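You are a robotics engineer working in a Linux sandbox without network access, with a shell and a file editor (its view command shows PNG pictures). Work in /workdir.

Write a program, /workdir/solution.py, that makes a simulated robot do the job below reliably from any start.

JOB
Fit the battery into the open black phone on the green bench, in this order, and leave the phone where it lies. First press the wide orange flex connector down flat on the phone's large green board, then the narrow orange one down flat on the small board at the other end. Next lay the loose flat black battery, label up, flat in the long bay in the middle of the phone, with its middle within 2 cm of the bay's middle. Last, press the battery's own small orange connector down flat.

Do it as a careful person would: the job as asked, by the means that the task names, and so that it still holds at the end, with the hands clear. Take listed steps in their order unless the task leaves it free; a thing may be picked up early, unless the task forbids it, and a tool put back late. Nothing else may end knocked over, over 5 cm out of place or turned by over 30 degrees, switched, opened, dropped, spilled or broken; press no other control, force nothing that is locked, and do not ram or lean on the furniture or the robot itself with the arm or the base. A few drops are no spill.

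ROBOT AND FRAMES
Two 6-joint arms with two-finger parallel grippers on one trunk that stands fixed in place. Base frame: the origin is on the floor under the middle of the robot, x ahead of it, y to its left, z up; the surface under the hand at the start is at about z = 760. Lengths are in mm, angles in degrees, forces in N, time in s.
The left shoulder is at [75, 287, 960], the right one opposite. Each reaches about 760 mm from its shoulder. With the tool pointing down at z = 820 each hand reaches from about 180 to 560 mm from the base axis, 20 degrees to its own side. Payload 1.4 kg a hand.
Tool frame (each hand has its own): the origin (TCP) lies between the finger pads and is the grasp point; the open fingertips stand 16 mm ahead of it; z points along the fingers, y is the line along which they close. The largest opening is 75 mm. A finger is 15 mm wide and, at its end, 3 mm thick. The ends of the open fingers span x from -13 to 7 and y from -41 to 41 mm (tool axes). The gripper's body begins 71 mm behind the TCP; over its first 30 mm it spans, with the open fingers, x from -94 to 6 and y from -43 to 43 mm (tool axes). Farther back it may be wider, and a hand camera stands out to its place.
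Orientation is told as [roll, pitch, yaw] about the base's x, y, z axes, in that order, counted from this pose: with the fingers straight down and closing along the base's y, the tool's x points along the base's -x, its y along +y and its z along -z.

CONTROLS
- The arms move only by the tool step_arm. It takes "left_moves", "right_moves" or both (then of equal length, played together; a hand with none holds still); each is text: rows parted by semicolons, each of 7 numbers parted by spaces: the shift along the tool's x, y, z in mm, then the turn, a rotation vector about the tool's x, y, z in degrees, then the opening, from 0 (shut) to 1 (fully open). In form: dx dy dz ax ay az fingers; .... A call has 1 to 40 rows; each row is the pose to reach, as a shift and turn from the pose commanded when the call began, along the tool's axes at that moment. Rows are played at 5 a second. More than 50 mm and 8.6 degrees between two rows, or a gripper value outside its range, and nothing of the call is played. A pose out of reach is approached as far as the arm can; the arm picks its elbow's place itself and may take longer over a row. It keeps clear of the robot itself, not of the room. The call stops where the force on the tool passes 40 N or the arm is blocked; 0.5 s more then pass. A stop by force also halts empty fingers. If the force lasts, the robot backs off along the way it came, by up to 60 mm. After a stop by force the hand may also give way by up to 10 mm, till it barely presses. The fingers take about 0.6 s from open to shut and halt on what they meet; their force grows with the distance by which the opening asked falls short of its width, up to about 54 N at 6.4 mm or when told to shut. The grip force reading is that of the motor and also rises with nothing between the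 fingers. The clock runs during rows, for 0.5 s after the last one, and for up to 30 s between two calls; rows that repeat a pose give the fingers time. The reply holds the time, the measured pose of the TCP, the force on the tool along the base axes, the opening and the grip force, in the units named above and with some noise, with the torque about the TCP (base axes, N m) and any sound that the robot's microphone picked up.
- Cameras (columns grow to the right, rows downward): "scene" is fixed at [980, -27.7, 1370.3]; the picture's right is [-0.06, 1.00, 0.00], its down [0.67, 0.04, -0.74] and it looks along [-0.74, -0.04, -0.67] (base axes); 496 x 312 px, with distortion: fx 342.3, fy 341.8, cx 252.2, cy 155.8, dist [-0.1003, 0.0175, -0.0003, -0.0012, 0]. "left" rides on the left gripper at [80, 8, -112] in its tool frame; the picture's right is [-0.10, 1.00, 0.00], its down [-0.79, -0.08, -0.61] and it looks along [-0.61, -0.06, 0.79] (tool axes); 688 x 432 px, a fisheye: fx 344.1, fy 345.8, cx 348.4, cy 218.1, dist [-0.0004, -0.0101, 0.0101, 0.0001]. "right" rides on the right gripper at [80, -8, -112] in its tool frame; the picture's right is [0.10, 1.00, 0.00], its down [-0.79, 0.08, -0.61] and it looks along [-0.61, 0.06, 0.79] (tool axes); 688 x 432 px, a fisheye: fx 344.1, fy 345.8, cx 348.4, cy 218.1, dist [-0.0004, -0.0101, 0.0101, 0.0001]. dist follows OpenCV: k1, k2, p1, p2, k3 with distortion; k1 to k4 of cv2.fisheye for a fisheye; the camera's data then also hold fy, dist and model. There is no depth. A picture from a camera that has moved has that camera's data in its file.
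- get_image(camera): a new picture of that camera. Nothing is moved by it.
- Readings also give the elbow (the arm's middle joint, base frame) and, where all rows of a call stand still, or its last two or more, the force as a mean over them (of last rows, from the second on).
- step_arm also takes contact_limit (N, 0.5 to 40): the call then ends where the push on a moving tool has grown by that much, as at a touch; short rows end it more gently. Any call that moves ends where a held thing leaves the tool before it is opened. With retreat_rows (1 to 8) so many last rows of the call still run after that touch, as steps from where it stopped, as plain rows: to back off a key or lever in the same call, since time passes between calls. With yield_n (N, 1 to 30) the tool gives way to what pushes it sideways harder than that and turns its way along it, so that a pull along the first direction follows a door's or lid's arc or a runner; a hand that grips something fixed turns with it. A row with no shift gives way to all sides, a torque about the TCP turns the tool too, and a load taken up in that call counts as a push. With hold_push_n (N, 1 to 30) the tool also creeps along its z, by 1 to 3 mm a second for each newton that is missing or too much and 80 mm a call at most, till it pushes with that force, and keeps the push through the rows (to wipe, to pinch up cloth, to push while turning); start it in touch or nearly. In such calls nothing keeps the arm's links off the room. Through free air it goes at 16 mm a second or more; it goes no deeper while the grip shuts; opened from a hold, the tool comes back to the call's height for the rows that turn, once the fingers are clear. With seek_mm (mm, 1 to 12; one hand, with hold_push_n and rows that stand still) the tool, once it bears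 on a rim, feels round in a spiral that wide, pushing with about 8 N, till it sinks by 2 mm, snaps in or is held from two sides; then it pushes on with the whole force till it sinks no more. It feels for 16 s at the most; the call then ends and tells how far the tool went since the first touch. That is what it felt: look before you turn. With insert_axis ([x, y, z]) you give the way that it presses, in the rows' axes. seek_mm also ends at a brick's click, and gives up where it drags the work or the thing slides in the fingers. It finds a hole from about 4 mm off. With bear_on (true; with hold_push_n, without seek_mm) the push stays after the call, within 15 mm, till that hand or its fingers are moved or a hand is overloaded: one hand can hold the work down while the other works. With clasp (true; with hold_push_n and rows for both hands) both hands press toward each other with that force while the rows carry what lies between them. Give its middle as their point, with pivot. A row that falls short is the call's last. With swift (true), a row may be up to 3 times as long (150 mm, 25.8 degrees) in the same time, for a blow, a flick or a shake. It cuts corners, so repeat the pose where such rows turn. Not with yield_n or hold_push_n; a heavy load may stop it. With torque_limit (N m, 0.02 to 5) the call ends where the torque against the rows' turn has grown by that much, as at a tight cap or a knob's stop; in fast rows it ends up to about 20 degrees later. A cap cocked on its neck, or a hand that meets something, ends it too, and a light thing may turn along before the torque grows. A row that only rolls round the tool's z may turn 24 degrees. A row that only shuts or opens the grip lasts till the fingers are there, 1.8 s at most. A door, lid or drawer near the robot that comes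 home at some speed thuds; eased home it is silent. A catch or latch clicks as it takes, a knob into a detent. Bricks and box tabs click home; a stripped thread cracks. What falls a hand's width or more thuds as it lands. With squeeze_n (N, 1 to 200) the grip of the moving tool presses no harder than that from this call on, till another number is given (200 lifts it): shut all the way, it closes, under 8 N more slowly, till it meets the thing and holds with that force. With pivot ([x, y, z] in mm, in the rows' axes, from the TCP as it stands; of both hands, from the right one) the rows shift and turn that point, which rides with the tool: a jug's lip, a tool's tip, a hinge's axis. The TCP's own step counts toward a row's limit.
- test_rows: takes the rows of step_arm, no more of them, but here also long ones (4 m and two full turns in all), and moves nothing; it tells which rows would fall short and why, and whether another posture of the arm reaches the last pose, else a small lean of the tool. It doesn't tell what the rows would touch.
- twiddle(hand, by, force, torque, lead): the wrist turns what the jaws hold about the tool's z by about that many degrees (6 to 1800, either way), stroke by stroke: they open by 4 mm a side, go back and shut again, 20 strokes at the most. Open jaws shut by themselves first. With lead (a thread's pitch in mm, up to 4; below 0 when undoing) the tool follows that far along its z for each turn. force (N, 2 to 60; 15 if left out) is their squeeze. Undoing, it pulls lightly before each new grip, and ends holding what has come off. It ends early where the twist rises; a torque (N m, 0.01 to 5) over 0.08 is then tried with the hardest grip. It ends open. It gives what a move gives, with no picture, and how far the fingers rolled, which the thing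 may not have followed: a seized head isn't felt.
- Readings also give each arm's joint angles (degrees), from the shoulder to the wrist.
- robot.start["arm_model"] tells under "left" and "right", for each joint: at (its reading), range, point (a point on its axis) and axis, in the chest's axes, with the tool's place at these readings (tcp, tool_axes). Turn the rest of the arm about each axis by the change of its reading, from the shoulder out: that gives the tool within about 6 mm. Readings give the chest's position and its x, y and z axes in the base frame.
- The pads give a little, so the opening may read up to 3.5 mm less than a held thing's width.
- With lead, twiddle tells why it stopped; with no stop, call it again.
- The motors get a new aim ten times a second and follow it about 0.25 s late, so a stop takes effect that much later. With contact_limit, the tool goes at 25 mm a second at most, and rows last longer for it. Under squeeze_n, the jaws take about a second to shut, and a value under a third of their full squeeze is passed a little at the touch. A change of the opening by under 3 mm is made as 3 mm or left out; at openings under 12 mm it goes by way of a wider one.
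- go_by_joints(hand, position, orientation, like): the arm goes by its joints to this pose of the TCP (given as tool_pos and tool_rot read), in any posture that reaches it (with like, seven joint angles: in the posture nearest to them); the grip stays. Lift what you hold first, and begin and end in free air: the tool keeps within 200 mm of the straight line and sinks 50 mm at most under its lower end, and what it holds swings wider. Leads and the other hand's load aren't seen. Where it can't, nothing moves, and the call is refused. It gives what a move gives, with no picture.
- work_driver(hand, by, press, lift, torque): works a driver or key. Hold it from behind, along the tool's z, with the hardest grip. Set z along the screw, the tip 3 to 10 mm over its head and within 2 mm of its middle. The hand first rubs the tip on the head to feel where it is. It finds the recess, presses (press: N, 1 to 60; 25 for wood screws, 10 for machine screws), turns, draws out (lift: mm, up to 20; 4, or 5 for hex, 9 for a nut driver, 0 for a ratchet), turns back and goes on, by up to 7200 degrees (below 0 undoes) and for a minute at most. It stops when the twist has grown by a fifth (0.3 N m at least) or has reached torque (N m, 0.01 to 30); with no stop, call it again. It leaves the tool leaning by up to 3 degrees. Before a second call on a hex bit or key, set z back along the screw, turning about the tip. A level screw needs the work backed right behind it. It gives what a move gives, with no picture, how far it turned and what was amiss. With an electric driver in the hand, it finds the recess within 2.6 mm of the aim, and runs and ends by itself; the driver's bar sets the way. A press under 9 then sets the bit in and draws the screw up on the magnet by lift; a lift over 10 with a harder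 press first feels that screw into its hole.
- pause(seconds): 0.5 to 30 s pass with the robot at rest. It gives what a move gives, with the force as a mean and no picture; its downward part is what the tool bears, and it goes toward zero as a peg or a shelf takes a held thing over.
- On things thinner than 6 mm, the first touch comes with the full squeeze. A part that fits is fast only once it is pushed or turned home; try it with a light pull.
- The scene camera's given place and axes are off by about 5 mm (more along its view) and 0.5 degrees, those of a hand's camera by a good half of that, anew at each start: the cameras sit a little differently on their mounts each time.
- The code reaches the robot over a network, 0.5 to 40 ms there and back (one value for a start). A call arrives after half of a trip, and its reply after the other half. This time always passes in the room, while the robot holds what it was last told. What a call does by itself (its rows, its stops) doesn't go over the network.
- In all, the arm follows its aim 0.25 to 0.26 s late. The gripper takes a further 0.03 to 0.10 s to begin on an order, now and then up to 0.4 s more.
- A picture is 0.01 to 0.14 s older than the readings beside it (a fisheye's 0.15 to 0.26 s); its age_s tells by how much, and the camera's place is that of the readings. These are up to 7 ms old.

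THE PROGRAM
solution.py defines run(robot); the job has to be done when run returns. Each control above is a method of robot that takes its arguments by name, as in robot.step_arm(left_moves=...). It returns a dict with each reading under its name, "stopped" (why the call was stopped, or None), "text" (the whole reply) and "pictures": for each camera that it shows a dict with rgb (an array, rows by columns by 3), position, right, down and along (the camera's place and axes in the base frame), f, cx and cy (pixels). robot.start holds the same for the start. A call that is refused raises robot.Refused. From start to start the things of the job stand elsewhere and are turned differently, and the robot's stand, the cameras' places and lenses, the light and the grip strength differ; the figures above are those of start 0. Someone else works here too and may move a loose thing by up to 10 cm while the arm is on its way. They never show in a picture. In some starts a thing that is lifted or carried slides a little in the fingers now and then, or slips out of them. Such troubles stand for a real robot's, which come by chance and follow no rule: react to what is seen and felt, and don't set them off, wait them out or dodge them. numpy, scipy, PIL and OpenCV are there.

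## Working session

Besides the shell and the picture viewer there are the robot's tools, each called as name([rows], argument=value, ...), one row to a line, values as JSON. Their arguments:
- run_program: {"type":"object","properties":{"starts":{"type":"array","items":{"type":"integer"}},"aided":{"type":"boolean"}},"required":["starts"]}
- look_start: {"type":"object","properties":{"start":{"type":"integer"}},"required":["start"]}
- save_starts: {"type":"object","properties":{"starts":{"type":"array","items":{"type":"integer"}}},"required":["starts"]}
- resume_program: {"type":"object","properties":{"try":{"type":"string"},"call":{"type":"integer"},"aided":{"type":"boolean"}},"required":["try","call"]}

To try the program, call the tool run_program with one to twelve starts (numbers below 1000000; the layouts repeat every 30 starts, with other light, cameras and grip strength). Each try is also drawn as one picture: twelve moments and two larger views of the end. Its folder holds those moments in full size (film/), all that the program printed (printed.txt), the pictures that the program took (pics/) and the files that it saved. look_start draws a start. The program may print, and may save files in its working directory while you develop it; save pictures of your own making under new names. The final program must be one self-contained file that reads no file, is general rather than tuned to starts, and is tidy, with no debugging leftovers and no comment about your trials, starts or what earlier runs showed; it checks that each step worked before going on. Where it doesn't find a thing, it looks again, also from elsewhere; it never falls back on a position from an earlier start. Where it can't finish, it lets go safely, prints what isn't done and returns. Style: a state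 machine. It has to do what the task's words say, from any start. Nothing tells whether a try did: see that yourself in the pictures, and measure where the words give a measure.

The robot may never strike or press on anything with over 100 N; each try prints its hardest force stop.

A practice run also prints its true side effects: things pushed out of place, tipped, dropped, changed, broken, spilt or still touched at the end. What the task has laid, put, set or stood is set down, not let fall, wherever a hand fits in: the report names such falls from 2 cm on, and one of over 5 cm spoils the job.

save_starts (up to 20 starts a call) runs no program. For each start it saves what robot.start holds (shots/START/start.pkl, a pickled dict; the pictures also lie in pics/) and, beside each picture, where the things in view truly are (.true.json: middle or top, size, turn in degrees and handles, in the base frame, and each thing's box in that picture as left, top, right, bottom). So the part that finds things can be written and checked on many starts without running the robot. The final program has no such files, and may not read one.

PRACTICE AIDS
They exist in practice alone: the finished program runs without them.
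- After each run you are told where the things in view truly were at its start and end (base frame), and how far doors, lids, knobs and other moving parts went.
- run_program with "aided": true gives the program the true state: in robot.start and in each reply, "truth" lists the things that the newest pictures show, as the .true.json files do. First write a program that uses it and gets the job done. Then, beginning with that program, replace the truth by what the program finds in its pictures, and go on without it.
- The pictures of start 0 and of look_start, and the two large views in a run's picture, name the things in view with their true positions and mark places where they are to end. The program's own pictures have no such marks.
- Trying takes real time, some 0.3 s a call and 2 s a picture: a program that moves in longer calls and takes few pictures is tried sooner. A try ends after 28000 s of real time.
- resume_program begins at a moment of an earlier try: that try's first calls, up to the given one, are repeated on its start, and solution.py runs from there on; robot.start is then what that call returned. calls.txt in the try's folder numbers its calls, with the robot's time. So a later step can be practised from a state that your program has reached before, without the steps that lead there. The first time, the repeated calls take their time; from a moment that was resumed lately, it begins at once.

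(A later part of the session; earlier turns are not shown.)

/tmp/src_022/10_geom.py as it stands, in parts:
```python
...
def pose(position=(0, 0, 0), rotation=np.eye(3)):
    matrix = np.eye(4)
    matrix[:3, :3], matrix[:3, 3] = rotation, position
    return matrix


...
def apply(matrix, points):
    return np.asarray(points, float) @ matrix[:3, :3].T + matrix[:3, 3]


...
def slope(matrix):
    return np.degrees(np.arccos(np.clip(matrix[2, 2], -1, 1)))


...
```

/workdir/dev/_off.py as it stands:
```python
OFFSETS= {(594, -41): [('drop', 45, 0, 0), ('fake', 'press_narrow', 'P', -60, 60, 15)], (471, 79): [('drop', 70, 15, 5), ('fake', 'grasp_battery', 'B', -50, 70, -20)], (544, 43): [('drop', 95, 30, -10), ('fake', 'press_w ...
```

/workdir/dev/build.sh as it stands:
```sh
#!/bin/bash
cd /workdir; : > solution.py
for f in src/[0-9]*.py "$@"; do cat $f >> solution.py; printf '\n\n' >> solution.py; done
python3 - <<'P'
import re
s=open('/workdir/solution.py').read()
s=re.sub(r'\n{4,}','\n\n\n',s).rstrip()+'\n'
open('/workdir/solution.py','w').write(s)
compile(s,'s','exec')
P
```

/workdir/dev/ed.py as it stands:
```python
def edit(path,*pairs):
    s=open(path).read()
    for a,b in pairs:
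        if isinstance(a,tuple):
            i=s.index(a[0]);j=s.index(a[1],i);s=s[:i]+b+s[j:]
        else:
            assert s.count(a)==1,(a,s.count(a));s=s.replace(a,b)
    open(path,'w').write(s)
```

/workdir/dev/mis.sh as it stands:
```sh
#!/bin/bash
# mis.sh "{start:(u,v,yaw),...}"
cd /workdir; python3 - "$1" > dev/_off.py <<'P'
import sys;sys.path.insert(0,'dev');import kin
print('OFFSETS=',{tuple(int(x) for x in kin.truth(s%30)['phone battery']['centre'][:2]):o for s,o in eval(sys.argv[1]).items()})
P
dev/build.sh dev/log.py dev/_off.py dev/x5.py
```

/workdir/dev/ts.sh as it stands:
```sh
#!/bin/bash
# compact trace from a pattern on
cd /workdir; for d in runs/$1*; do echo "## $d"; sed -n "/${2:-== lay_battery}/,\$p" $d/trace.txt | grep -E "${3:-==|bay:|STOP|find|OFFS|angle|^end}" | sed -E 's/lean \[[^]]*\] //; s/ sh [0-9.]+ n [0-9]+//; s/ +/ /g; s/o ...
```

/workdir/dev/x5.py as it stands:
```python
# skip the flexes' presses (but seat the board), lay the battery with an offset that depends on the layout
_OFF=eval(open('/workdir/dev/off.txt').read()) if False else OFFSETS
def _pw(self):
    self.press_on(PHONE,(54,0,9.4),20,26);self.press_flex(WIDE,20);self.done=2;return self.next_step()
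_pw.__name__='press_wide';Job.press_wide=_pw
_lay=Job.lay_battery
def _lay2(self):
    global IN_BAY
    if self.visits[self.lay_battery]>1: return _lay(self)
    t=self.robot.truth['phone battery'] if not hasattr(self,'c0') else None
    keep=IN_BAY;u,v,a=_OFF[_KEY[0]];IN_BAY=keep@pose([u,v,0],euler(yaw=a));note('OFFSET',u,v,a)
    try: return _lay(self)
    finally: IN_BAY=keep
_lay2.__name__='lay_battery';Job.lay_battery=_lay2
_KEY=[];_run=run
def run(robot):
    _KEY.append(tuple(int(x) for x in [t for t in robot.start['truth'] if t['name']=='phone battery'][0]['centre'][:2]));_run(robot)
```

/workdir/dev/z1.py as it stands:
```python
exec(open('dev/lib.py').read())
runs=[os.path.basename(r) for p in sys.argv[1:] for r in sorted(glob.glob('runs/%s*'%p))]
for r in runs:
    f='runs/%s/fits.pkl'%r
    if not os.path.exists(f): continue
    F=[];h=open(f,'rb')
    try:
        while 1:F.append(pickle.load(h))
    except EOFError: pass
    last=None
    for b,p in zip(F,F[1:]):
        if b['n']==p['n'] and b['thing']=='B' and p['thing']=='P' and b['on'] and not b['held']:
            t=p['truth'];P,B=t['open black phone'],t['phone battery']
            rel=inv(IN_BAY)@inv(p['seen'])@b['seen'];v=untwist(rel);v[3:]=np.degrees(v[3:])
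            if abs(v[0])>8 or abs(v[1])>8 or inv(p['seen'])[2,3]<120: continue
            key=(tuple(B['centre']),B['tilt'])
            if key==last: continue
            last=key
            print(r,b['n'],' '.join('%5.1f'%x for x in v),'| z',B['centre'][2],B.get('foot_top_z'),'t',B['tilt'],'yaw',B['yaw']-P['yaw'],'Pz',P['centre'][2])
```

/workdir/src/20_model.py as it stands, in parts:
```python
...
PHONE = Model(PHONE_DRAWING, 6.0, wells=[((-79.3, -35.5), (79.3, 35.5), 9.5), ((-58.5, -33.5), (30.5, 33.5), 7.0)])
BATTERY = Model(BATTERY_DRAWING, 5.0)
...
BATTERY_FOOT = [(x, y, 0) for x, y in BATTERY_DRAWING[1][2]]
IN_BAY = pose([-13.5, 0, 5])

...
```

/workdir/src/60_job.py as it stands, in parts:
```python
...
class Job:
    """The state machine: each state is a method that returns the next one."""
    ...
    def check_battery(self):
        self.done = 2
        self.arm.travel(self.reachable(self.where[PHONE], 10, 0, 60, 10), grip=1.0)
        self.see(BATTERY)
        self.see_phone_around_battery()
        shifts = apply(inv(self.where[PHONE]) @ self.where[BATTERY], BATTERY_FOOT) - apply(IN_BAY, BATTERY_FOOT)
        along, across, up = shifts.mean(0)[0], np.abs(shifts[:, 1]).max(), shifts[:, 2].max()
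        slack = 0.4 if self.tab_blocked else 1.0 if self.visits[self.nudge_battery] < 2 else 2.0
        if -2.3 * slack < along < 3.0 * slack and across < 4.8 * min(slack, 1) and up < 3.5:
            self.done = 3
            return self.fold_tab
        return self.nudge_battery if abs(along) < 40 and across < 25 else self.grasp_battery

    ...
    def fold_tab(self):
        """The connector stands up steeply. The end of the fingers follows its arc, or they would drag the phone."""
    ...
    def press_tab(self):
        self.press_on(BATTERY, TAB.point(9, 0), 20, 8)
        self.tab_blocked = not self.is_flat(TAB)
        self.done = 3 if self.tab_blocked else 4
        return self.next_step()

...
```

```bash
cd /workdir; cat runs/024_start15/trace.txt | grep -E "==|bay:|angle|heard|STOP|find" | sed -E 's/lean \[[^]]*\] //; s/ +/ /g; s/open [0-9.]+$//' | cut -c1-120; cat dev/lib.py | cut -c1-170
```

```text
0 == make_room 1.2 | 1.6 | 54.8 | 368,-97,766 y-136 t0 | 360,-108,767 y-134 t0 
3 == find_phone 1.2 | 1.6 | 54.8 | 368,-97,766 y-136 t0 | 360,-108,767 y-134 t0 
 7 find P 349.9 -103.8 758.7 0.8 4.7 44.8 sh 0.68 n 516
7 == calibrate 1.2 | 1.6 | 54.8 | 368,-97,766 y-136 t0 | 360,-108,767 y-134 t0 
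11 == find_battery 1.2 | 1.6 | 54.8 | 368,-97,766 y-136 t0 | 360,-108,767 y-134 t0 
 14 find B None
 14 find B None
 16 find B 353.6 -113.8 763.9 1.9 4.3 47.1 sh 0.73 n 184
16 == check_battery 1.2 | 1.6 | 54.8 | 368,-97,766 y-136 t0 | 360,-108,767 y-134 t0 
 18 P tip [ 8.2 2.2 54.2] sh 0.97 n 304 bay: 1.0 -2.9 -2.1 0.0 -0.2 2.0
18 == fold_tab 1.2 | 1.6 | 54.8 | 368,-97,766 y-136 t0 | 360,-108,767 y-134 t0 
31 == press_tab 1.3 | 1.6 | 8.8 | 368,-97,766 y-136 t0 | 361,-108,767 y-135 t0 
 angle tab 10.0 1.3 | 1.6 | 8.8 | 369,-96,766 y-136 t0 | 362,-108,767 y-135 t0
48 == check_battery 1.3 | 1.6 | 8.8 | 369,-96,766 y-136 t0 | 362,-108,767 y-135 t0 
 50 P tip [10.7 1.2 58.9] sh 0.97 n 298 bay: 1.3 -3.0 -2.4 -0.3 -0.3 1.8
50 == nudge_battery 1.3 | 1.6 | 8.8 | 369,-96,766 y-136 t0 | 362,-108,767 y-135 t0 
 61 P tip [-43.4 -3.6 8.6] sh 0.98 n 225 bay: 1.5 -2.9 -1.7 0.1 0.1 1.8
 63 P tip [-43.3 -3.7 8.5] sh 0.99 n 227 bay: 1.4 -3.0 -1.6 -0.2 0.1 1.8
 65 P tip [-43.5 -2.3 8.6] sh 0.98 n 226 bay: 1.4 -2.1 -1.8 -0.1 -0.0 1.5
 67 P tip [-44. 0.4 8.6] sh 0.99 n 252 bay: 0.7 0.4 -1.7 -0.2 0.4 1.5
70 == check_battery 1.4 | 1.7 | 10.0 | 369,-96,766 y-137 t0 | 358,-105,767 y-135 t0 
 72 P tip [12.1 2.9 53.7] sh 0.96 n 313 bay: 0.6 0.4 -2.4 -0.0 -0.4 1.3
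72 == fold_tab 1.4 | 1.7 | 10.0 | 369,-96,766 y-137 t0 | 358,-105,767 y-135 t0 
86 == press_tab 1.4 | 1.7 | 3.6 | 369,-96,766 y-137 t0 | 358,-105,767 y-135 t0 
 angle tab 3.0 1.4 | 1.7 | 3.6 | 369,-95,766 y-137 t0 | 359,-105,767 y-135 t0
100 == withdraw 1.4 | 1.7 | 3.6 | 369,-95,766 y-137 t0 | 359,-105,767 y-135 t0 
import glob,pickle,sys,time
for _f in sorted(glob.glob('/workdir/src/[0-9]*.py')): exec(compile(open(_f).read(),_f,'exec'))
def save(n,im): cv2.imwrite(n,np.ascontiguousarray(np.uint8(np.clip(im,0,255))[:,:,::-1]))
def draw(pic,pairs,z=2,crop=None):
    im=cv2.resize(np.uint8(255*(np.clip(pic.rgb,0,255)/255)**.75),None,fx=z,fy=z,interpolation=cv2.INTER_CUBIC)
    for (m,seen),c in zip(pairs,[(0,255,255),(255,0,255),(255,255,0),(255,0,0)]):
        px=pic.project(apply(seen,m.outline(seen)[0]))
        sh=pic.sample(px[:,None],pic.free)[:,0]>250
        for p,s in zip((px+.5)*z-.5,sh): cv2.circle(im,tuple(np.int32(p*16)),14 if s else 6,c,-1,cv2.LINE_AA,4)
    if crop: im=im[int(crop[1]*z):int(crop[3]*z),int(crop[0]*z):int(crop[2]*z)]
    return im
def tile(ims,n):
    ims=list(ims)
    while len(ims)%n: ims.append(ims[0]*0)
    return np.vstack([np.hstack(ims[i:i+n]) for i in range(0,len(ims),n)])
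def show(T): 
    v=untwist(T); return ' '.join('%6.2f'%x for x in np.r_[v[:3],np.degrees(v[3:])])
def toolpose(r,h='right'): return pose(r[h+'_tool_pos'],euler(*r[h+'_tool_rot'])@FINGERS_DOWN)
def meas(pic,model,seen,win=2.5):
    points,along,outward,contrast=model.outline(seen);pixels=pic.project(apply(seen,points))
    t=pic.project(apply(seen,points+.1*along))-pixels;n=t[:,::-1]*[1,-1]/norm(t,axis=1)[:,None]
    n*=np.sign(np.sum(n*(pic.project(apply(seen,points+.1*outward))-pixels),1))[:,None]
    s,pl=edge_peaks(pic,pixels,n,contrast,win);b=np.argmax(s*np.exp(-.5*(pl/(win/1.5))**2),1);r=np.arange(len(b))
    return pixels+n*pl[r,b][:,None],n,s[r,b],pl[r,b]
import os,json
np.set_printoptions(suppress=True,precision=2,linewidth=200)
def load(run):
    """list of (n,name,args,reply,last readings); pictures get their rgb"""
    run=glob.glob('/workdir/runs/%s*'%run)[0];f=open(run+'/log.pkl','rb');L=[];last=None
    files=sorted(glob.glob(run+'/pics/*_right.png'));k=0
    while True:
        try: n,name,a,r=pickle.load(f)
        except EOFError: break
        if 'right_tool_pos' in r: last=r
        if 'right' in r['pictures']:
            r['pictures']['right']['rgb']=cv2.imread(files[k])[:,:,::-1];k+=1
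        L.append((n,name,a,r,last))
    return L
class Replay:
    """An Eye that is set to a logged picture."""
    def __init__(s,run):
        s.L=load(run);s.start=s.L[0][3];s.A=Arm(s,'right');s.E=Eye(s.A);s.pics=[l[0] for l in s.L if l[1]=='get_image' and 'right' in l[3]['pictures']]
        s.at(s.pics[0]);s.E.calibrate()
    def at(s,n):
        s.n=n;s.A.read(s.L[n][4]);return s.E.look()
    def get_image(s,camera): return s.L[s.n][3]
def ortho(pic,seen,x0,x1,y0,y1,z,k=8):
    y,x=np.meshgrid(np.arange(y0,y1,1/k),np.arange(x0,x1,1/k))
    return cv2.remap(pic.rgb,np.float32(pic.project(apply(seen,np.stack([x,y,x*0+z],-1)))),None,cv2.INTER_CUBIC)
def fits(run):
    L=load(run);f=open(glob.glob('/workdir/runs/%s*'%run)[0]+'/fits.pkl','rb');out=[]
    while True:
        try: d=pickle.load(f)
        except EOFError: return out
        pic=Picture(L[d['n']][3]['pictures']['right']);pic.free=np.unpackbits(d['free']).reshape(432,688)*np.uint8(255);d['pic']=pic;d['run']=run;d['last']=L[d['n']][4];o
```

```bash
cd /workdir; cat > dev/x8.py <<'P'
_cb=Job.check_battery
def _cb2(self):
    _cb(self);self.fold_tab();self.press_tab();self.done=2;_cb(self);return None
_cb2.__name__='check_battery';Job.check_battery=_cb2
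P
dev/mis.sh "{5:(1.2,0,0),3:(2.0,0,0),4:(1.2,0,1.8),11:(0,0,1.8)}"; dev/build.sh dev/log.py dev/_off.py dev/x5.py dev/x8.py
```

```text
(no output)
```

run_program(starts=[5,3,4,11], aided=true)

```text
start 5: the program ran to its end; ended at 129 s after 111 calls; force stops 0; side effects: none; picture: runs/025_start5/film.png
truly, at the start (base frame, mm): wide flex connector middle [394.0, -71.0, 770.0], turned to 24.1 degrees (shut 0.0, open 100.0); narrow flex connector middle [326.0, -148.0, 770.0], turned to 22.0 degrees (shut 0.0, open 100.0); phone battery middle [462.0, 33.0, 762.0], turned -135.0 degrees; open black phone middle [367.0, -96.0, 766.0], turned -136.0 degrees; battery connector middle [512.0, 51.0, 769.0], turned to 55.0 degrees (shut 0.0, open 100.0); front camera module middle [332.0, -189.0, 762.0], turned -135.0 degrees; station power switch middle [521.0, -96.0, 859.0], turned to -11.0 degrees (shut -11.0, open 11.0); charging board middle [311.0, -141.0, 767.0], turned -136.0 degrees; packed screen guard middle [369.0, -94.0, 761.0], turned -136.0 degrees; air dial middle [513.0, -92.0, 800.0], turned to 135.0 degrees (shut 0.0, open 270.0); main board middle [407.0, -57.0, 768.0], turned -138.0 degrees; insulating tape roll middle [270.0, -296.0, 768.0], turned -135.0 degrees; pry stick middle [273.0, -332.0, 762.0], turned -29.0 degrees; heat dial middle [548.0, -57.0, 800.0], turned to 135.0 degrees (shut 0.0, open 270.0); back cover middle [520.0, -322.0, 761.0], turned -132.0 degrees; antenna lead middle [180.0, -192.0, 761.0]
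truly, at the end (base frame, mm): wide flex connector middle [395.0, -70.0, 768.0], turned to 1.4 degrees (shut 0.0, open 100.0); narrow flex connector middle [327.0, -148.0, 770.0], turned to 21.9 degrees (shut 0.0, open 100.0); phone battery middle [358.0, -104.0, 769.0], turned -136.0 degrees; open black phone middle [368.0, -95.0, 766.0], turned -136.0 degrees; battery connector middle [411.0, -85.0, 769.0], turned to 1.8 degrees (shut 0.0, open 100.0); station power switch middle [521.0, -96.0, 859.0], turned to -11.0 degrees (shut -11.0, open 11.0); packed screen guard middle [369.0, -94.0, 761.0], turned -136.0 degrees; main board middle [408.0, -57.0, 767.0], turned -138.0 degrees; charging board middle [312.0, -140.0, 767.0], turned -136.0 degrees; air dial middle [513.0, -92.0, 800.0], turned to 135.0 degrees (shut 0.0, open 270.0); front camera module middle [332.0, -189.0, 762.0], turned -135.0 degrees; heat dial middle [548.0, -57.0, 800.0], turned to 135.0 degrees (shut 0.0, open 270.0); antenna lead middle [180.0, -192.0, 761.0]; insulating tape roll middle [270.0, -296.0, 768.0], turned -135.0 degrees; spare socket switch middle [365.0, 317.0, 739.0], turned to -11.0 degrees (shut -11.0, open 11.0); charger socket switch middle [380.0, 301.0, 739.0], turned to 11.0 degrees (shut -11.0, open 11.0)
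truly, parts that move: wide flex connector turns from 0 (shut) to 100 (open) degrees: 24.1 at the start, 1.2 to 24.1 on the way, 1.4 at the end; narrow flex connector turns from 0 (shut) to 100 (open) degrees: 22 at the start, 21.9 to 22 on the way, 21.9 at the end; battery connector turns from 0 (shut) to 100 (open) degrees: 55 at the start, 1.7 to 55 on the way, 1.8 at the end; station power switch turns from -11 (shut) to 11 (open) degrees: -11 at the start, -11 to -11 on the way, -11 at the end; air dial turns from 0 (shut) to 270 (open) degrees: 135 at the start, 135 to 135 on the way, 135 at the end; heat dial turns from 0 (shut) to 270 (open) degrees: 135 at the start, 135 to 135 on the way, 135 at the end; spare socket switch turns from -11 (shut) to 11 (open) degrees: -11 at the start, -11 to -11 on the way, -11 at the end; charger socket switch turns from -11 (shut) to 11 (open) degrees: 11 at the start, 11 to 11 on the way, 11 at the end
Not done: press the battery connector.

start 3: the program ran to its end; ended at 134 s after 116 calls; force stops 0; side effects: none; picture: runs/025_start3/film.png
truly, at the start (base frame, mm): wide flex connector middle [429.0, -36.0, 770.0], turned to 24.1 degrees (shut 0.0, open 100.0); narrow flex connector middle [362.0, -113.0, 770.0], turned to 22.0 degrees (shut 0.0, open 100.0); phone battery middle [482.0, 82.0, 762.0], turned -135.0 degrees; open black phone middle [402.0, -61.0, 766.0], turned -136.0 degrees; USB plug middle [410.0, 258.0, 745.0], turned -47.0 degrees; phone charger middle [442.0, 288.0, 745.0], turned -47.0 degrees; charging board middle [347.0, -106.0, 767.0], turned -136.0 degrees; charger socket switch middle [415.0, 337.0, 739.0], turned to 11.0 degrees (shut -11.0, open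 11.0); front camera module middle [367.0, -154.0, 762.0], turned -135.0 degrees; spare socket switch middle [400.0, 353.0, 739.0], turned to -11.0 degrees (shut -11.0, open 11.0); antenna lead middle [215.0, -157.0, 761.0]; packed screen guard middle [404.0, -59.0, 761.0], turned -136.0 degrees; insulating tape roll middle [306.0, -261.0, 768.0], turned -135.0 degrees; main board middle [442.0, -22.0, 768.0], turned -138.0 degrees; station power switch middle [556.0, -61.0, 859.0], turned to -11.0 degrees (shut -11.0, open 11.0); pry stick middle [309.0, -297.0, 762.0], turned -29.0 degrees
truly, at the end (base frame, mm): wide flex connector middle [430.0, -35.0, 768.0], turned to 1.3 degrees (shut 0.0, open 100.0); narrow flex connector middle [362.0, -113.0, 770.0], turned to 21.9 degrees (shut 0.0, open 100.0); phone battery middle [393.0, -69.0, 769.0], turned -136.0 degrees; open black phone middle [402.0, -61.0, 766.0], turned -136.0 degrees; battery connector middle [446.0, -50.0, 769.0], turned to 5.2 degrees (shut 0.0, open 100.0); packed screen guard middle [405.0, -59.0, 761.0], turned -136.0 degrees; main board middle [443.0, -22.0, 767.0], turned -138.0 degrees; station power switch middle [556.0, -61.0, 859.0], turned to -11.0 degrees (shut -11.0, open 11.0); charging board middle [347.0, -106.0, 767.0], turned -136.0 degrees; air dial middle [549.0, -56.0, 800.0], turned to 135.0 degrees (shut 0.0, open 270.0); front camera module middle [367.0, -154.0, 762.0], turned -136.0 degrees; heat dial middle [584.0, -21.0, 800.0], turned to 135.0 degrees (shut 0.0, open 270.0); antenna lead middle [215.0, -157.0, 761.0]; insulating tape roll middle [306.0, -261.0, 768.0], turned -135.0 degrees; hot air station middle [688.0, -105.0, 844.0], turned -135.0 degrees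; USB plug middle [410.0, 258.0, 745.0], turned -47.0 degrees
truly, parts that move: wide flex connector turns from 0 (shut) to 100 (open) degrees: 24.1 at the start, 1.2 to 24.1 on the way, 1.3 at the end; narrow flex connector turns from 0 (shut) to 100 (open) degrees: 22 at the start, 21.9 to 22 on the way, 21.9 at the end; charger socket switch turns from -11 (shut) to 11 (open) degrees: 11 at the start, 11 to 11 on the way, 11 at the end; spare socket switch turns from -11 (shut) to 11 (open) degrees: -11 at the start, -11 to -11 on the way, -11 at the end; station power switch turns from -11 (shut) to 11 (open) degrees: -11 at the start, -11 to -11 on the way, -11 at the end; air dial turns from 0 (shut) to 270 (open) degrees: 135 at the start, 135 to 135 on the way, 135 at the end; tweezer arm turns from 0 (shut) to 4 (open) degrees: -0 at the start, -0 to -0 on the way, -0 at the end; heat dial turns from 0 (shut) to 270 (open) degrees: 135 at the start, 135 to 135 on the way, 135 at the end
Not done: press the battery connector.

start 4: the program ran to its end; ended at 117 s after 100 calls; force stops 0; side effects: none; picture: runs/025_start4/film.png
truly, at the start (base frame, mm): wide flex connector middle [429.0, -36.0, 770.0], turned to 24.1 degrees (shut 0.0, open 100.0); narrow flex connector middle [362.0, -113.0, 770.0], turned to 22.0 degrees (shut 0.0, open 100.0); phone battery middle [499.0, 79.0, 762.0], turned -135.0 degrees; open black phone middle [402.0, -61.0, 766.0], turned -136.0 degrees; USB plug middle [410.0, 258.0, 745.0], turned -47.0 degrees; phone charger middle [442.0, 288.0, 745.0], turned -47.0 degrees; charging board middle [346.0, -106.0, 767.0], turned -136.0 degrees; front camera module middle [367.0, -154.0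, 762.0], turned -135.0 degrees; antenna lead middle [215.0, -157.0, 761.0]; charger socket switch middle [415.0, 337.0, 739.0], turned to 11.0 degrees (shut -11.0, open 11.0); insulating tape roll middle [306.0, -261.0, 768.0], turned -135.0 degrees; spare socket switch middle [400.0, 353.0, 739.0], turned to -11.0 degrees (shut -11.0, open 11.0); packed screen guard middle [404.0, -59.0, 761.0], turned -136.0 degrees; pry stick middle [309.0, -297.0, 762.0], turned -29.0 degrees; screw tray middle [233.0, -310.0, 769.0], turned -135.0 degrees; main board middle [442.0, -22.0, 768.0], turned -138.0 degrees
truly, at the end (base frame, mm): wide flex connector middle [431.0, -35.0, 768.0], turned to 1.3 degrees (shut 0.0, open 100.0); narrow flex connector middle [363.0, -112.0, 770.0], turned to 21.9 degrees (shut 0.0, open 100.0); phone battery middle [393.0, -70.0, 769.0], turned -134.0 degrees; open black phone middle [404.0, -60.0, 766.0], turned -136.0 degrees; battery connector middle [445.0, -49.0, 769.0], turned to -0.0 degrees (shut 0.0, open 100.0); station power switch middle [556.0, -61.0, 859.0], turned to -11.0 degrees (shut -11.0, open 11.0); main board middle [444.0, -21.0, 767.0], turned -138.0 degrees; packed screen guard middle [405.0, -58.0, 761.0], turned -136.0 degrees; charging board middle [348.0, -105.0, 767.0], turned -136.0 degrees; air dial middle [549.0, -57.0, 800.0], turned to 135.0 degrees (shut 0.0, open 270.0); front camera module middle [367.0, -154.0, 762.0], turned -135.0 degrees; heat dial middle [584.0, -22.0, 800.0], turned to 135.0 degrees (shut 0.0, open 270.0); antenna lead middle [215.0, -157.0, 761.0]; insulating tape roll middle [306.0, -261.0, 768.0], turned -135.0 degrees; hot air station middle [688.0, -105.0, 844.0], turned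 -135.0 degrees; USB plug middle [410.0, 258.0, 745.0], turned -47.0 degrees
truly, parts that move: wide flex connector turns from 0 (shut) to 100 (open) degrees: 24.1 at the start, 1.2 to 24.1 on the way, 1.3 at the end; narrow flex connector turns from 0 (shut) to 100 (open) degrees: 22 at the start, 21.9 to 22 on the way, 21.9 at the end; charger socket switch turns from -11 (shut) to 11 (open) degrees: 11 at the start, 11 to 11 on the way, 11 at the end; spare socket switch turns from -11 (shut) to 11 (open) degrees: -11 at the start, -11 to -11 on the way, -11 at the end; station power switch turns from -11 (shut) to 11 (open) degrees: -11 at the start, -11 to -11 on the way, -11 at the end; air dial turns from 0 (shut) to 270 (open) degrees: 135 at the start, 135 to 135 on the way, 135 at the end; tweezer arm turns from 0 (shut) to 4 (open) degrees: -0 at the start, -0 to -0 on the way, -0 at the end; heat dial turns from 0 (shut) to 270 (open) degrees: 135 at the start, 135 to 135 on the way, 135 at the end
Not done: press the battery connector.

start 11: the program ran to its end; ended at 130 s after 114 calls; force stops 0; side effects: none; picture: runs/025_start11/film.png
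truly, at the start (base frame, mm): wide flex connector middle [465.0, -71.0, 770.0], turned to 24.1 degrees (shut 0.0, open 100.0); narrow flex connector middle [397.0, -148.0, 770.0], turned to 22.0 degrees (shut 0.0, open 100.0); phone battery middle [518.0, 61.0, 762.0], turned -135.0 degrees; open black phone middle [437.0, -96.0, 766.0], turned -136.0 degrees; charging board middle [382.0, -141.0, 767.0], turned -136.0 degrees; front camera module middle [402.0, -189.0, 762.0], turned -135.0 degrees; antenna lead middle [251.0, -192.0, 761.0]; packed screen guard middle [440.0, -94.0, 761.0], turned -136.0 degrees; insulating tape roll middle [341.0, -296.0, 768.0], turned -135.0 degrees; main board middle [478.0, -57.0, 768.0], turned -138.0 degrees; pry stick middle [344.0, -332.0, 762.0], turned -29.0 degrees; station power switch middle [591.0, -96.0, 859.0], turned to -11.0 degrees (shut -11.0, open 11.0); screw tray middle [268.0, -345.0, 769.0], turned -135.0 degrees; air dial middle [584.0, -92.0, 800.0], turned to 135.0 degrees (shut 0.0, open 270.0); USB plug middle [446.0, 223.0, 745.0], turned -47.0 degrees; cross-head precision screwdriver middle [335.0, -441.0, 767.0], turned -140.0 degrees
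truly, at the end (base frame, mm): wide flex connector middle [466.0, -71.0, 768.0], turned to 1.3 degrees (shut 0.0, open 100.0); narrow flex connector middle [398.0, -148.0, 770.0], turned to 21.9 degrees (shut 0.0, open 100.0); phone battery middle [427.0, -106.0, 769.0], turned -135.0 degrees; open black phone middle [438.0, -96.0, 766.0], turned -136.0 degrees; battery connector middle [480.0, -86.0, 769.0], turned to -0.0 degrees (shut 0.0, open 100.0); station power switch middle [591.0, -96.0, 859.0], turned to -11.0 degrees (shut -11.0, open 11.0); main board middle [479.0, -57.0, 767.0], turned -138.0 degrees; packed screen guard middle [440.0, -94.0, 761.0], turned -137.0 degrees; charging board middle [382.0, -141.0, 767.0], turned -136.0 degrees; air dial middle [584.0, -92.0, 800.0], turned to 135.0 degrees (shut 0.0, open 270.0); front camera module middle [402.0, -189.0, 762.0], turned -136.0 degrees; antenna lead middle [251.0, -192.0, 761.0]; insulating tape roll middle [341.0, -296.0, 768.0], turned -135.0 degrees; hot air station middle [723.0, -141.0, 844.0], turned -135.0 degrees; pry stick middle [344.0, -332.0, 762.0], turned -29.0 degrees; back cover middle [590.0, -322.0, 761.0], turned -132.0 degrees
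truly, parts that move: wide flex connector turns from 0 (shut) to 100 (open) degrees: 24.1 at the start, 1.2 to 24.1 on the way, 1.3 at the end; narrow flex connector turns from 0 (shut) to 100 (open) degrees: 22 at the start, 21.9 to 22 on the way, 21.9 at the end; station power switch turns from -11 (shut) to 11 (open) degrees: -11 at the start, -11 to -11 on the way, -11 at the end; air dial turns from 0 (shut) to 270 (open) degrees: 135 at the start, 135 to 135 on the way, 135 at the end; spare socket switch turns from -11 (shut) to 11 (open) degrees: -11 at the start, -11 to -11 on the way, -11 at the end; charger socket switch turns from -11 (shut) to 11 (open) degrees: 11 at the start, 11 to 11 on the way, 11 at the end; heat dial turns from 0 (shut) to 270 (open) degrees: 135 at the start, 135 to 135 on the way, 135 at the end; tweezer arm turns from 0 (shut) to 4 (open) degrees: -0 at the start, -0 to -0 on the way, -0 at the end
Not done: press the battery connector.
```

```bash
cd /workdir; python3 dev/z1.py 025; dev/ts.sh 025 OFFSET "OFFS|bay:|angle|== check"
```

```text
025_start11 83  -0.4   0.5  -0.3   0.3   0.0   1.9 | z 769.0 [766.0, 771.0] t 0 yaw 1.0 Pz 766.0
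025_start3 85   1.8   0.8  -0.4   0.0  -0.0   0.0 | z 769.0 [766.0, 771.0] t 0 yaw 0.0 Pz 766.0
025_start3 115   2.0   0.8  -0.4   0.3  -0.2  -0.0 | z 769.0 [766.0, 771.0] t 0 yaw 0.0 Pz 766.0
025_start4 73  -0.3   0.1  -0.5   0.0  -0.1   2.1 | z 769.0 [766.0, 771.0] t 0 yaw 2.0 Pz 766.0
025_start4 99   0.0   0.2  -0.7  -0.3  -0.2   1.9 | z 769.0 [766.0, 771.0] t 0 yaw 2.0 Pz 766.0
025_start5 80   1.1   0.7   0.8   0.6   0.8   0.3 | z 769.0 [766.0, 771.0] t 0 yaw 0.0 Pz 766.0
## runs/025_start11
OFFSET 0 0 1.8
 68 z25.3 -3.3 4.5 18.7 0.1 0.6 -0.2; 71 z16.1 0.4 -0.2 9.5 -0.2 0.0 -0.1; 74 z11.4 -0.8 1.7 4.9 0.5 0.3 0.3; 77 z11.1 -1.1 -0.2 4.5 -0.0 0.4 -0.2; 79 z13.1 -0.4 0.5 6.5 0.2 0.0 0.1;
81 == check_battery 1.3 | 21.9 | 54.9 | 438,-96,766 y-136 t0 | 427,-106,769 y-135 t0 
 83 z61.8 -0.4 0.5 -0.3 0.3 0.0 1.9;
 angle tab -1.0 1.3 | 21.9 | -0.0 | 438,-96,766 y-136 t0 | 427,-106,769 y-135 t0
111 == check_battery 1.3 | 21.9 | -0.0 | 438,-96,766 y-136 t0 | 427,-106,769 y-135 t0 
 113 z58.5 -0.3 0.1 -0.3 -0.0 0.1 1.5;## runs/025_start3
OFFSET 2.0 0 0
 68 z22.6 -1.8 0.6 16.8 0.2 0.4 -0.2; 71 z15.5 -1.0 -0.0 9.8 0.1 0.5 0.3; 74 z11.4 1.1 -0.3 5.6 0.2 0.1 0.0; 76 z10.9 -1.1 0.0 5.2 0.2 0.6 0.0; 78 z12.8 1.0 -0.5 7.1 -0.0 0.1 -0.0; 81 z12.5 -0.3 0.8 6.7 0.5 0.4 0.0;
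83 == check_battery 1.3 | 21.9 | 54.8 | 402,-61,766 y-136 t0 | 392,-69,769 y-136 t0 
 85 z65.1 1.8 0.8 -0.4 0.0 -0.0 0.0;
 angle tab 6.0 1.3 | 21.9 | 5.2 | 402,-61,766 y-136 t0 | 393,-69,769 y-136 t0
113 == check_battery 1.3 | 21.9 | 5.2 | 402,-61,766 y-136 t0 | 393,-69,769 y-136 t0 
 115 z57.1 2.0 0.8 -0.4 0.3 -0.2 -0.0;## runs/025_start4
OFFSET 1.2 0 1.8
 58 z25.5 -3.6 0.8 18.1 0.3 0.6 0.1; 61 z14.1 -1.2 0.3 6.8 0.3 0.5 0.2; 64 z15.6 0.1 0.0 8.2 0.3 0.1 0.2; 67 z11.7 -0.9 -0.6 4.4 0.0 0.5 0.1; 69 z11.8 -0.6 0.1 4.4 0.3 0.4 0.3;
71 == check_battery 1.3 | 21.9 | 54.9 | 403,-60,766 y-136 t0 | 392,-70,769 y-134 t0 
 73 z57.6 -0.3 0.1 -0.5 0.0 -0.1 2.1;
 angle tab 0.0 1.3 | 21.9 | -0.0 | 404,-60,766 y-136 t0 | 393,-70,769 y-134 t0
97 == check_battery 1.3 | 21.9 | -0.0 | 404,-60,766 y-136 t0 | 393,-70,769 y-134 t0 
 99 z61.1 0.0 0.2 -0.7 -0.3 -0.2 1.9;## runs/025_start5
OFFSET 1.2 0 0
 67 z28.3 -3.0 0.1 21.8 0.1 0.5 0.2; 70 z17.6 -0.4 -1.3 11.0 -0.1 0.4 -0.1; 73 z14.1 -0.6 0.7 7.6 0.4 0.6 0.2; 76 z12.4 -0.3 0.6 5.9 0.4 0.6 0.2;
78 == check_battery 1.3 | 21.9 | 54.9 | 367,-96,766 y-136 t0 | 358,-104,769 y-136 t0 
 80 z58.8 1.1 0.7 0.8 0.6 0.8 0.3;
 angle tab 4.0 1.4 | 21.9 | 1.8 | 368,-95,766 y-136 t0 | 358,-104,769 y-136 t0
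108 == check_battery 1.4 | 21.9 | 1.8 | 368,-95,766 y-136 t0 | 358,-104,769 y-136 t0 
 110 z62.1 1.4 0.6 0.7 0.6 0.8 0.3;
```

```bash
cd /workdir; python3 - <<'P'
import sys; sys.path.insert(0,'dev')
from ed import edit
edit('src/60_job.py',
 (("        shifts = apply(inv(self.where[PHONE])","            self.done = 3\n            return self.fold_tab"),
 """        lying = inv(self.where[PHONE]) @ self.where[BATTERY]
        shifts = apply(lying, BATTERY_FOOT) - apply(IN_BAY, BATTERY_FOOT)
        along, across = shifts[:, 0].mean(), np.abs(shifts[:, 1]).max()
        slack = 0.5 if self.tab_blocked else 1.0 if self.visits[self.nudge_battery] < 2 else 2.0
        if abs(along) < 2.0 * slack and across < 4.8 * min(slack, 1) and slope(lying) < 3.5:
"""))
edit('src/20_model.py',("IN_BAY = pose([-13.5, 0, 5])","IN_BAY = pose([-13.7, 0, 5])"))
P
dev/build.sh dev/log.py; python3 dev/y9.py 022 023 | tail -30 | cut -c1-150
```

```text
022_start35 {'T': [-0.0, -2.0 0.87; -0.0, -1.0 0.86; -0.0, -1.0 0.84;;], 'W': [24.0, 31.0; 1.3, 2.0;;], 'N': [21.9, 20.0; 1.4, 2.0;;]}
022_start39 {'T': [3.1, 3.0 0.87; 3.1, 4.0 0.85; -0.0, 1.0 0.85;;], 'W': [24.1, 31.0; 1.3, 1.0;;], 'N': [21.9, 18.0; 1.3, 2.0;;]}
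022_start44 {'T': [7.4, 9.0 0.86; 7.4, 9.0 0.85; -0.0, 0.0 0.85;;], 'W': [24.0, 31.0; 1.3, -1.0;;], 'N': [21.9, 17.0; 1.3, 2.0;;]}
022_start47 {'T': [1.7, 6.0 0.86; 1.7, 1.0 0.82; -0.0, -1.0 0.8;;], 'W': [24.0, 31.0; 1.3, 1.0;;], 'N': [21.9, 18.0; 1.4, 2.0;;]}
022_start51 {'T': [12.8, 14.0 0.87; 12.8, 14.0 0.85; -0.0, -2.0 0.85;;], 'W': [24.0, 31.0; 1.3, -1.0;;], 'N': [21.9, 19.0; 1.3, 1.0;;]}
022_start58 {'T': [2.9, 5.0 0.86; 2.9, 4.0 0.85; -0.0, 0.0 0.85;;], 'W': [24.0, 31.0; 1.3, -1.0;;], 'N': [21.9, 18.0; 1.3, 2.0;;]}
023_start0 {'T': [0.7, -1.0 0.83; 0.7, -1.0 0.86; -0.0, 1.0 0.85;;], 'W': [24.0, 31.0; 1.3, 1.0;;], 'N': [21.9, 18.0; 1.3, 2.0;;]}
023_start12 {'T': [0.9, 0.0 0.85; 0.9, 0.0 0.84; -0.0, 1.0 0.85;;], 'W': [24.0, 31.0; 1.3, 0.0;;], 'N': [21.9, 19.0; 1.4, 2.0;;]}
023_start13 {'T': [1.3, 1.0 0.88; 1.3, 1.0 0.89; -0.0, 0.0 0.87;;], 'W': [24.0, 31.0; 1.3, -1.0;;], 'N': [21.9, 17.0; 1.4, 1.0;;]}
023_start15 {'T': [9.5, 11.0 0.82; 9.5, 11.0 0.84; 8.7, 10.0 0.84; 8.7, 10.0 0.88; 8.7, 10.0 0.85; 8.7, 10.0 0.85; 8.7, 9.0 0.82; 8.7, 10.0 0.85; 8.8,
```

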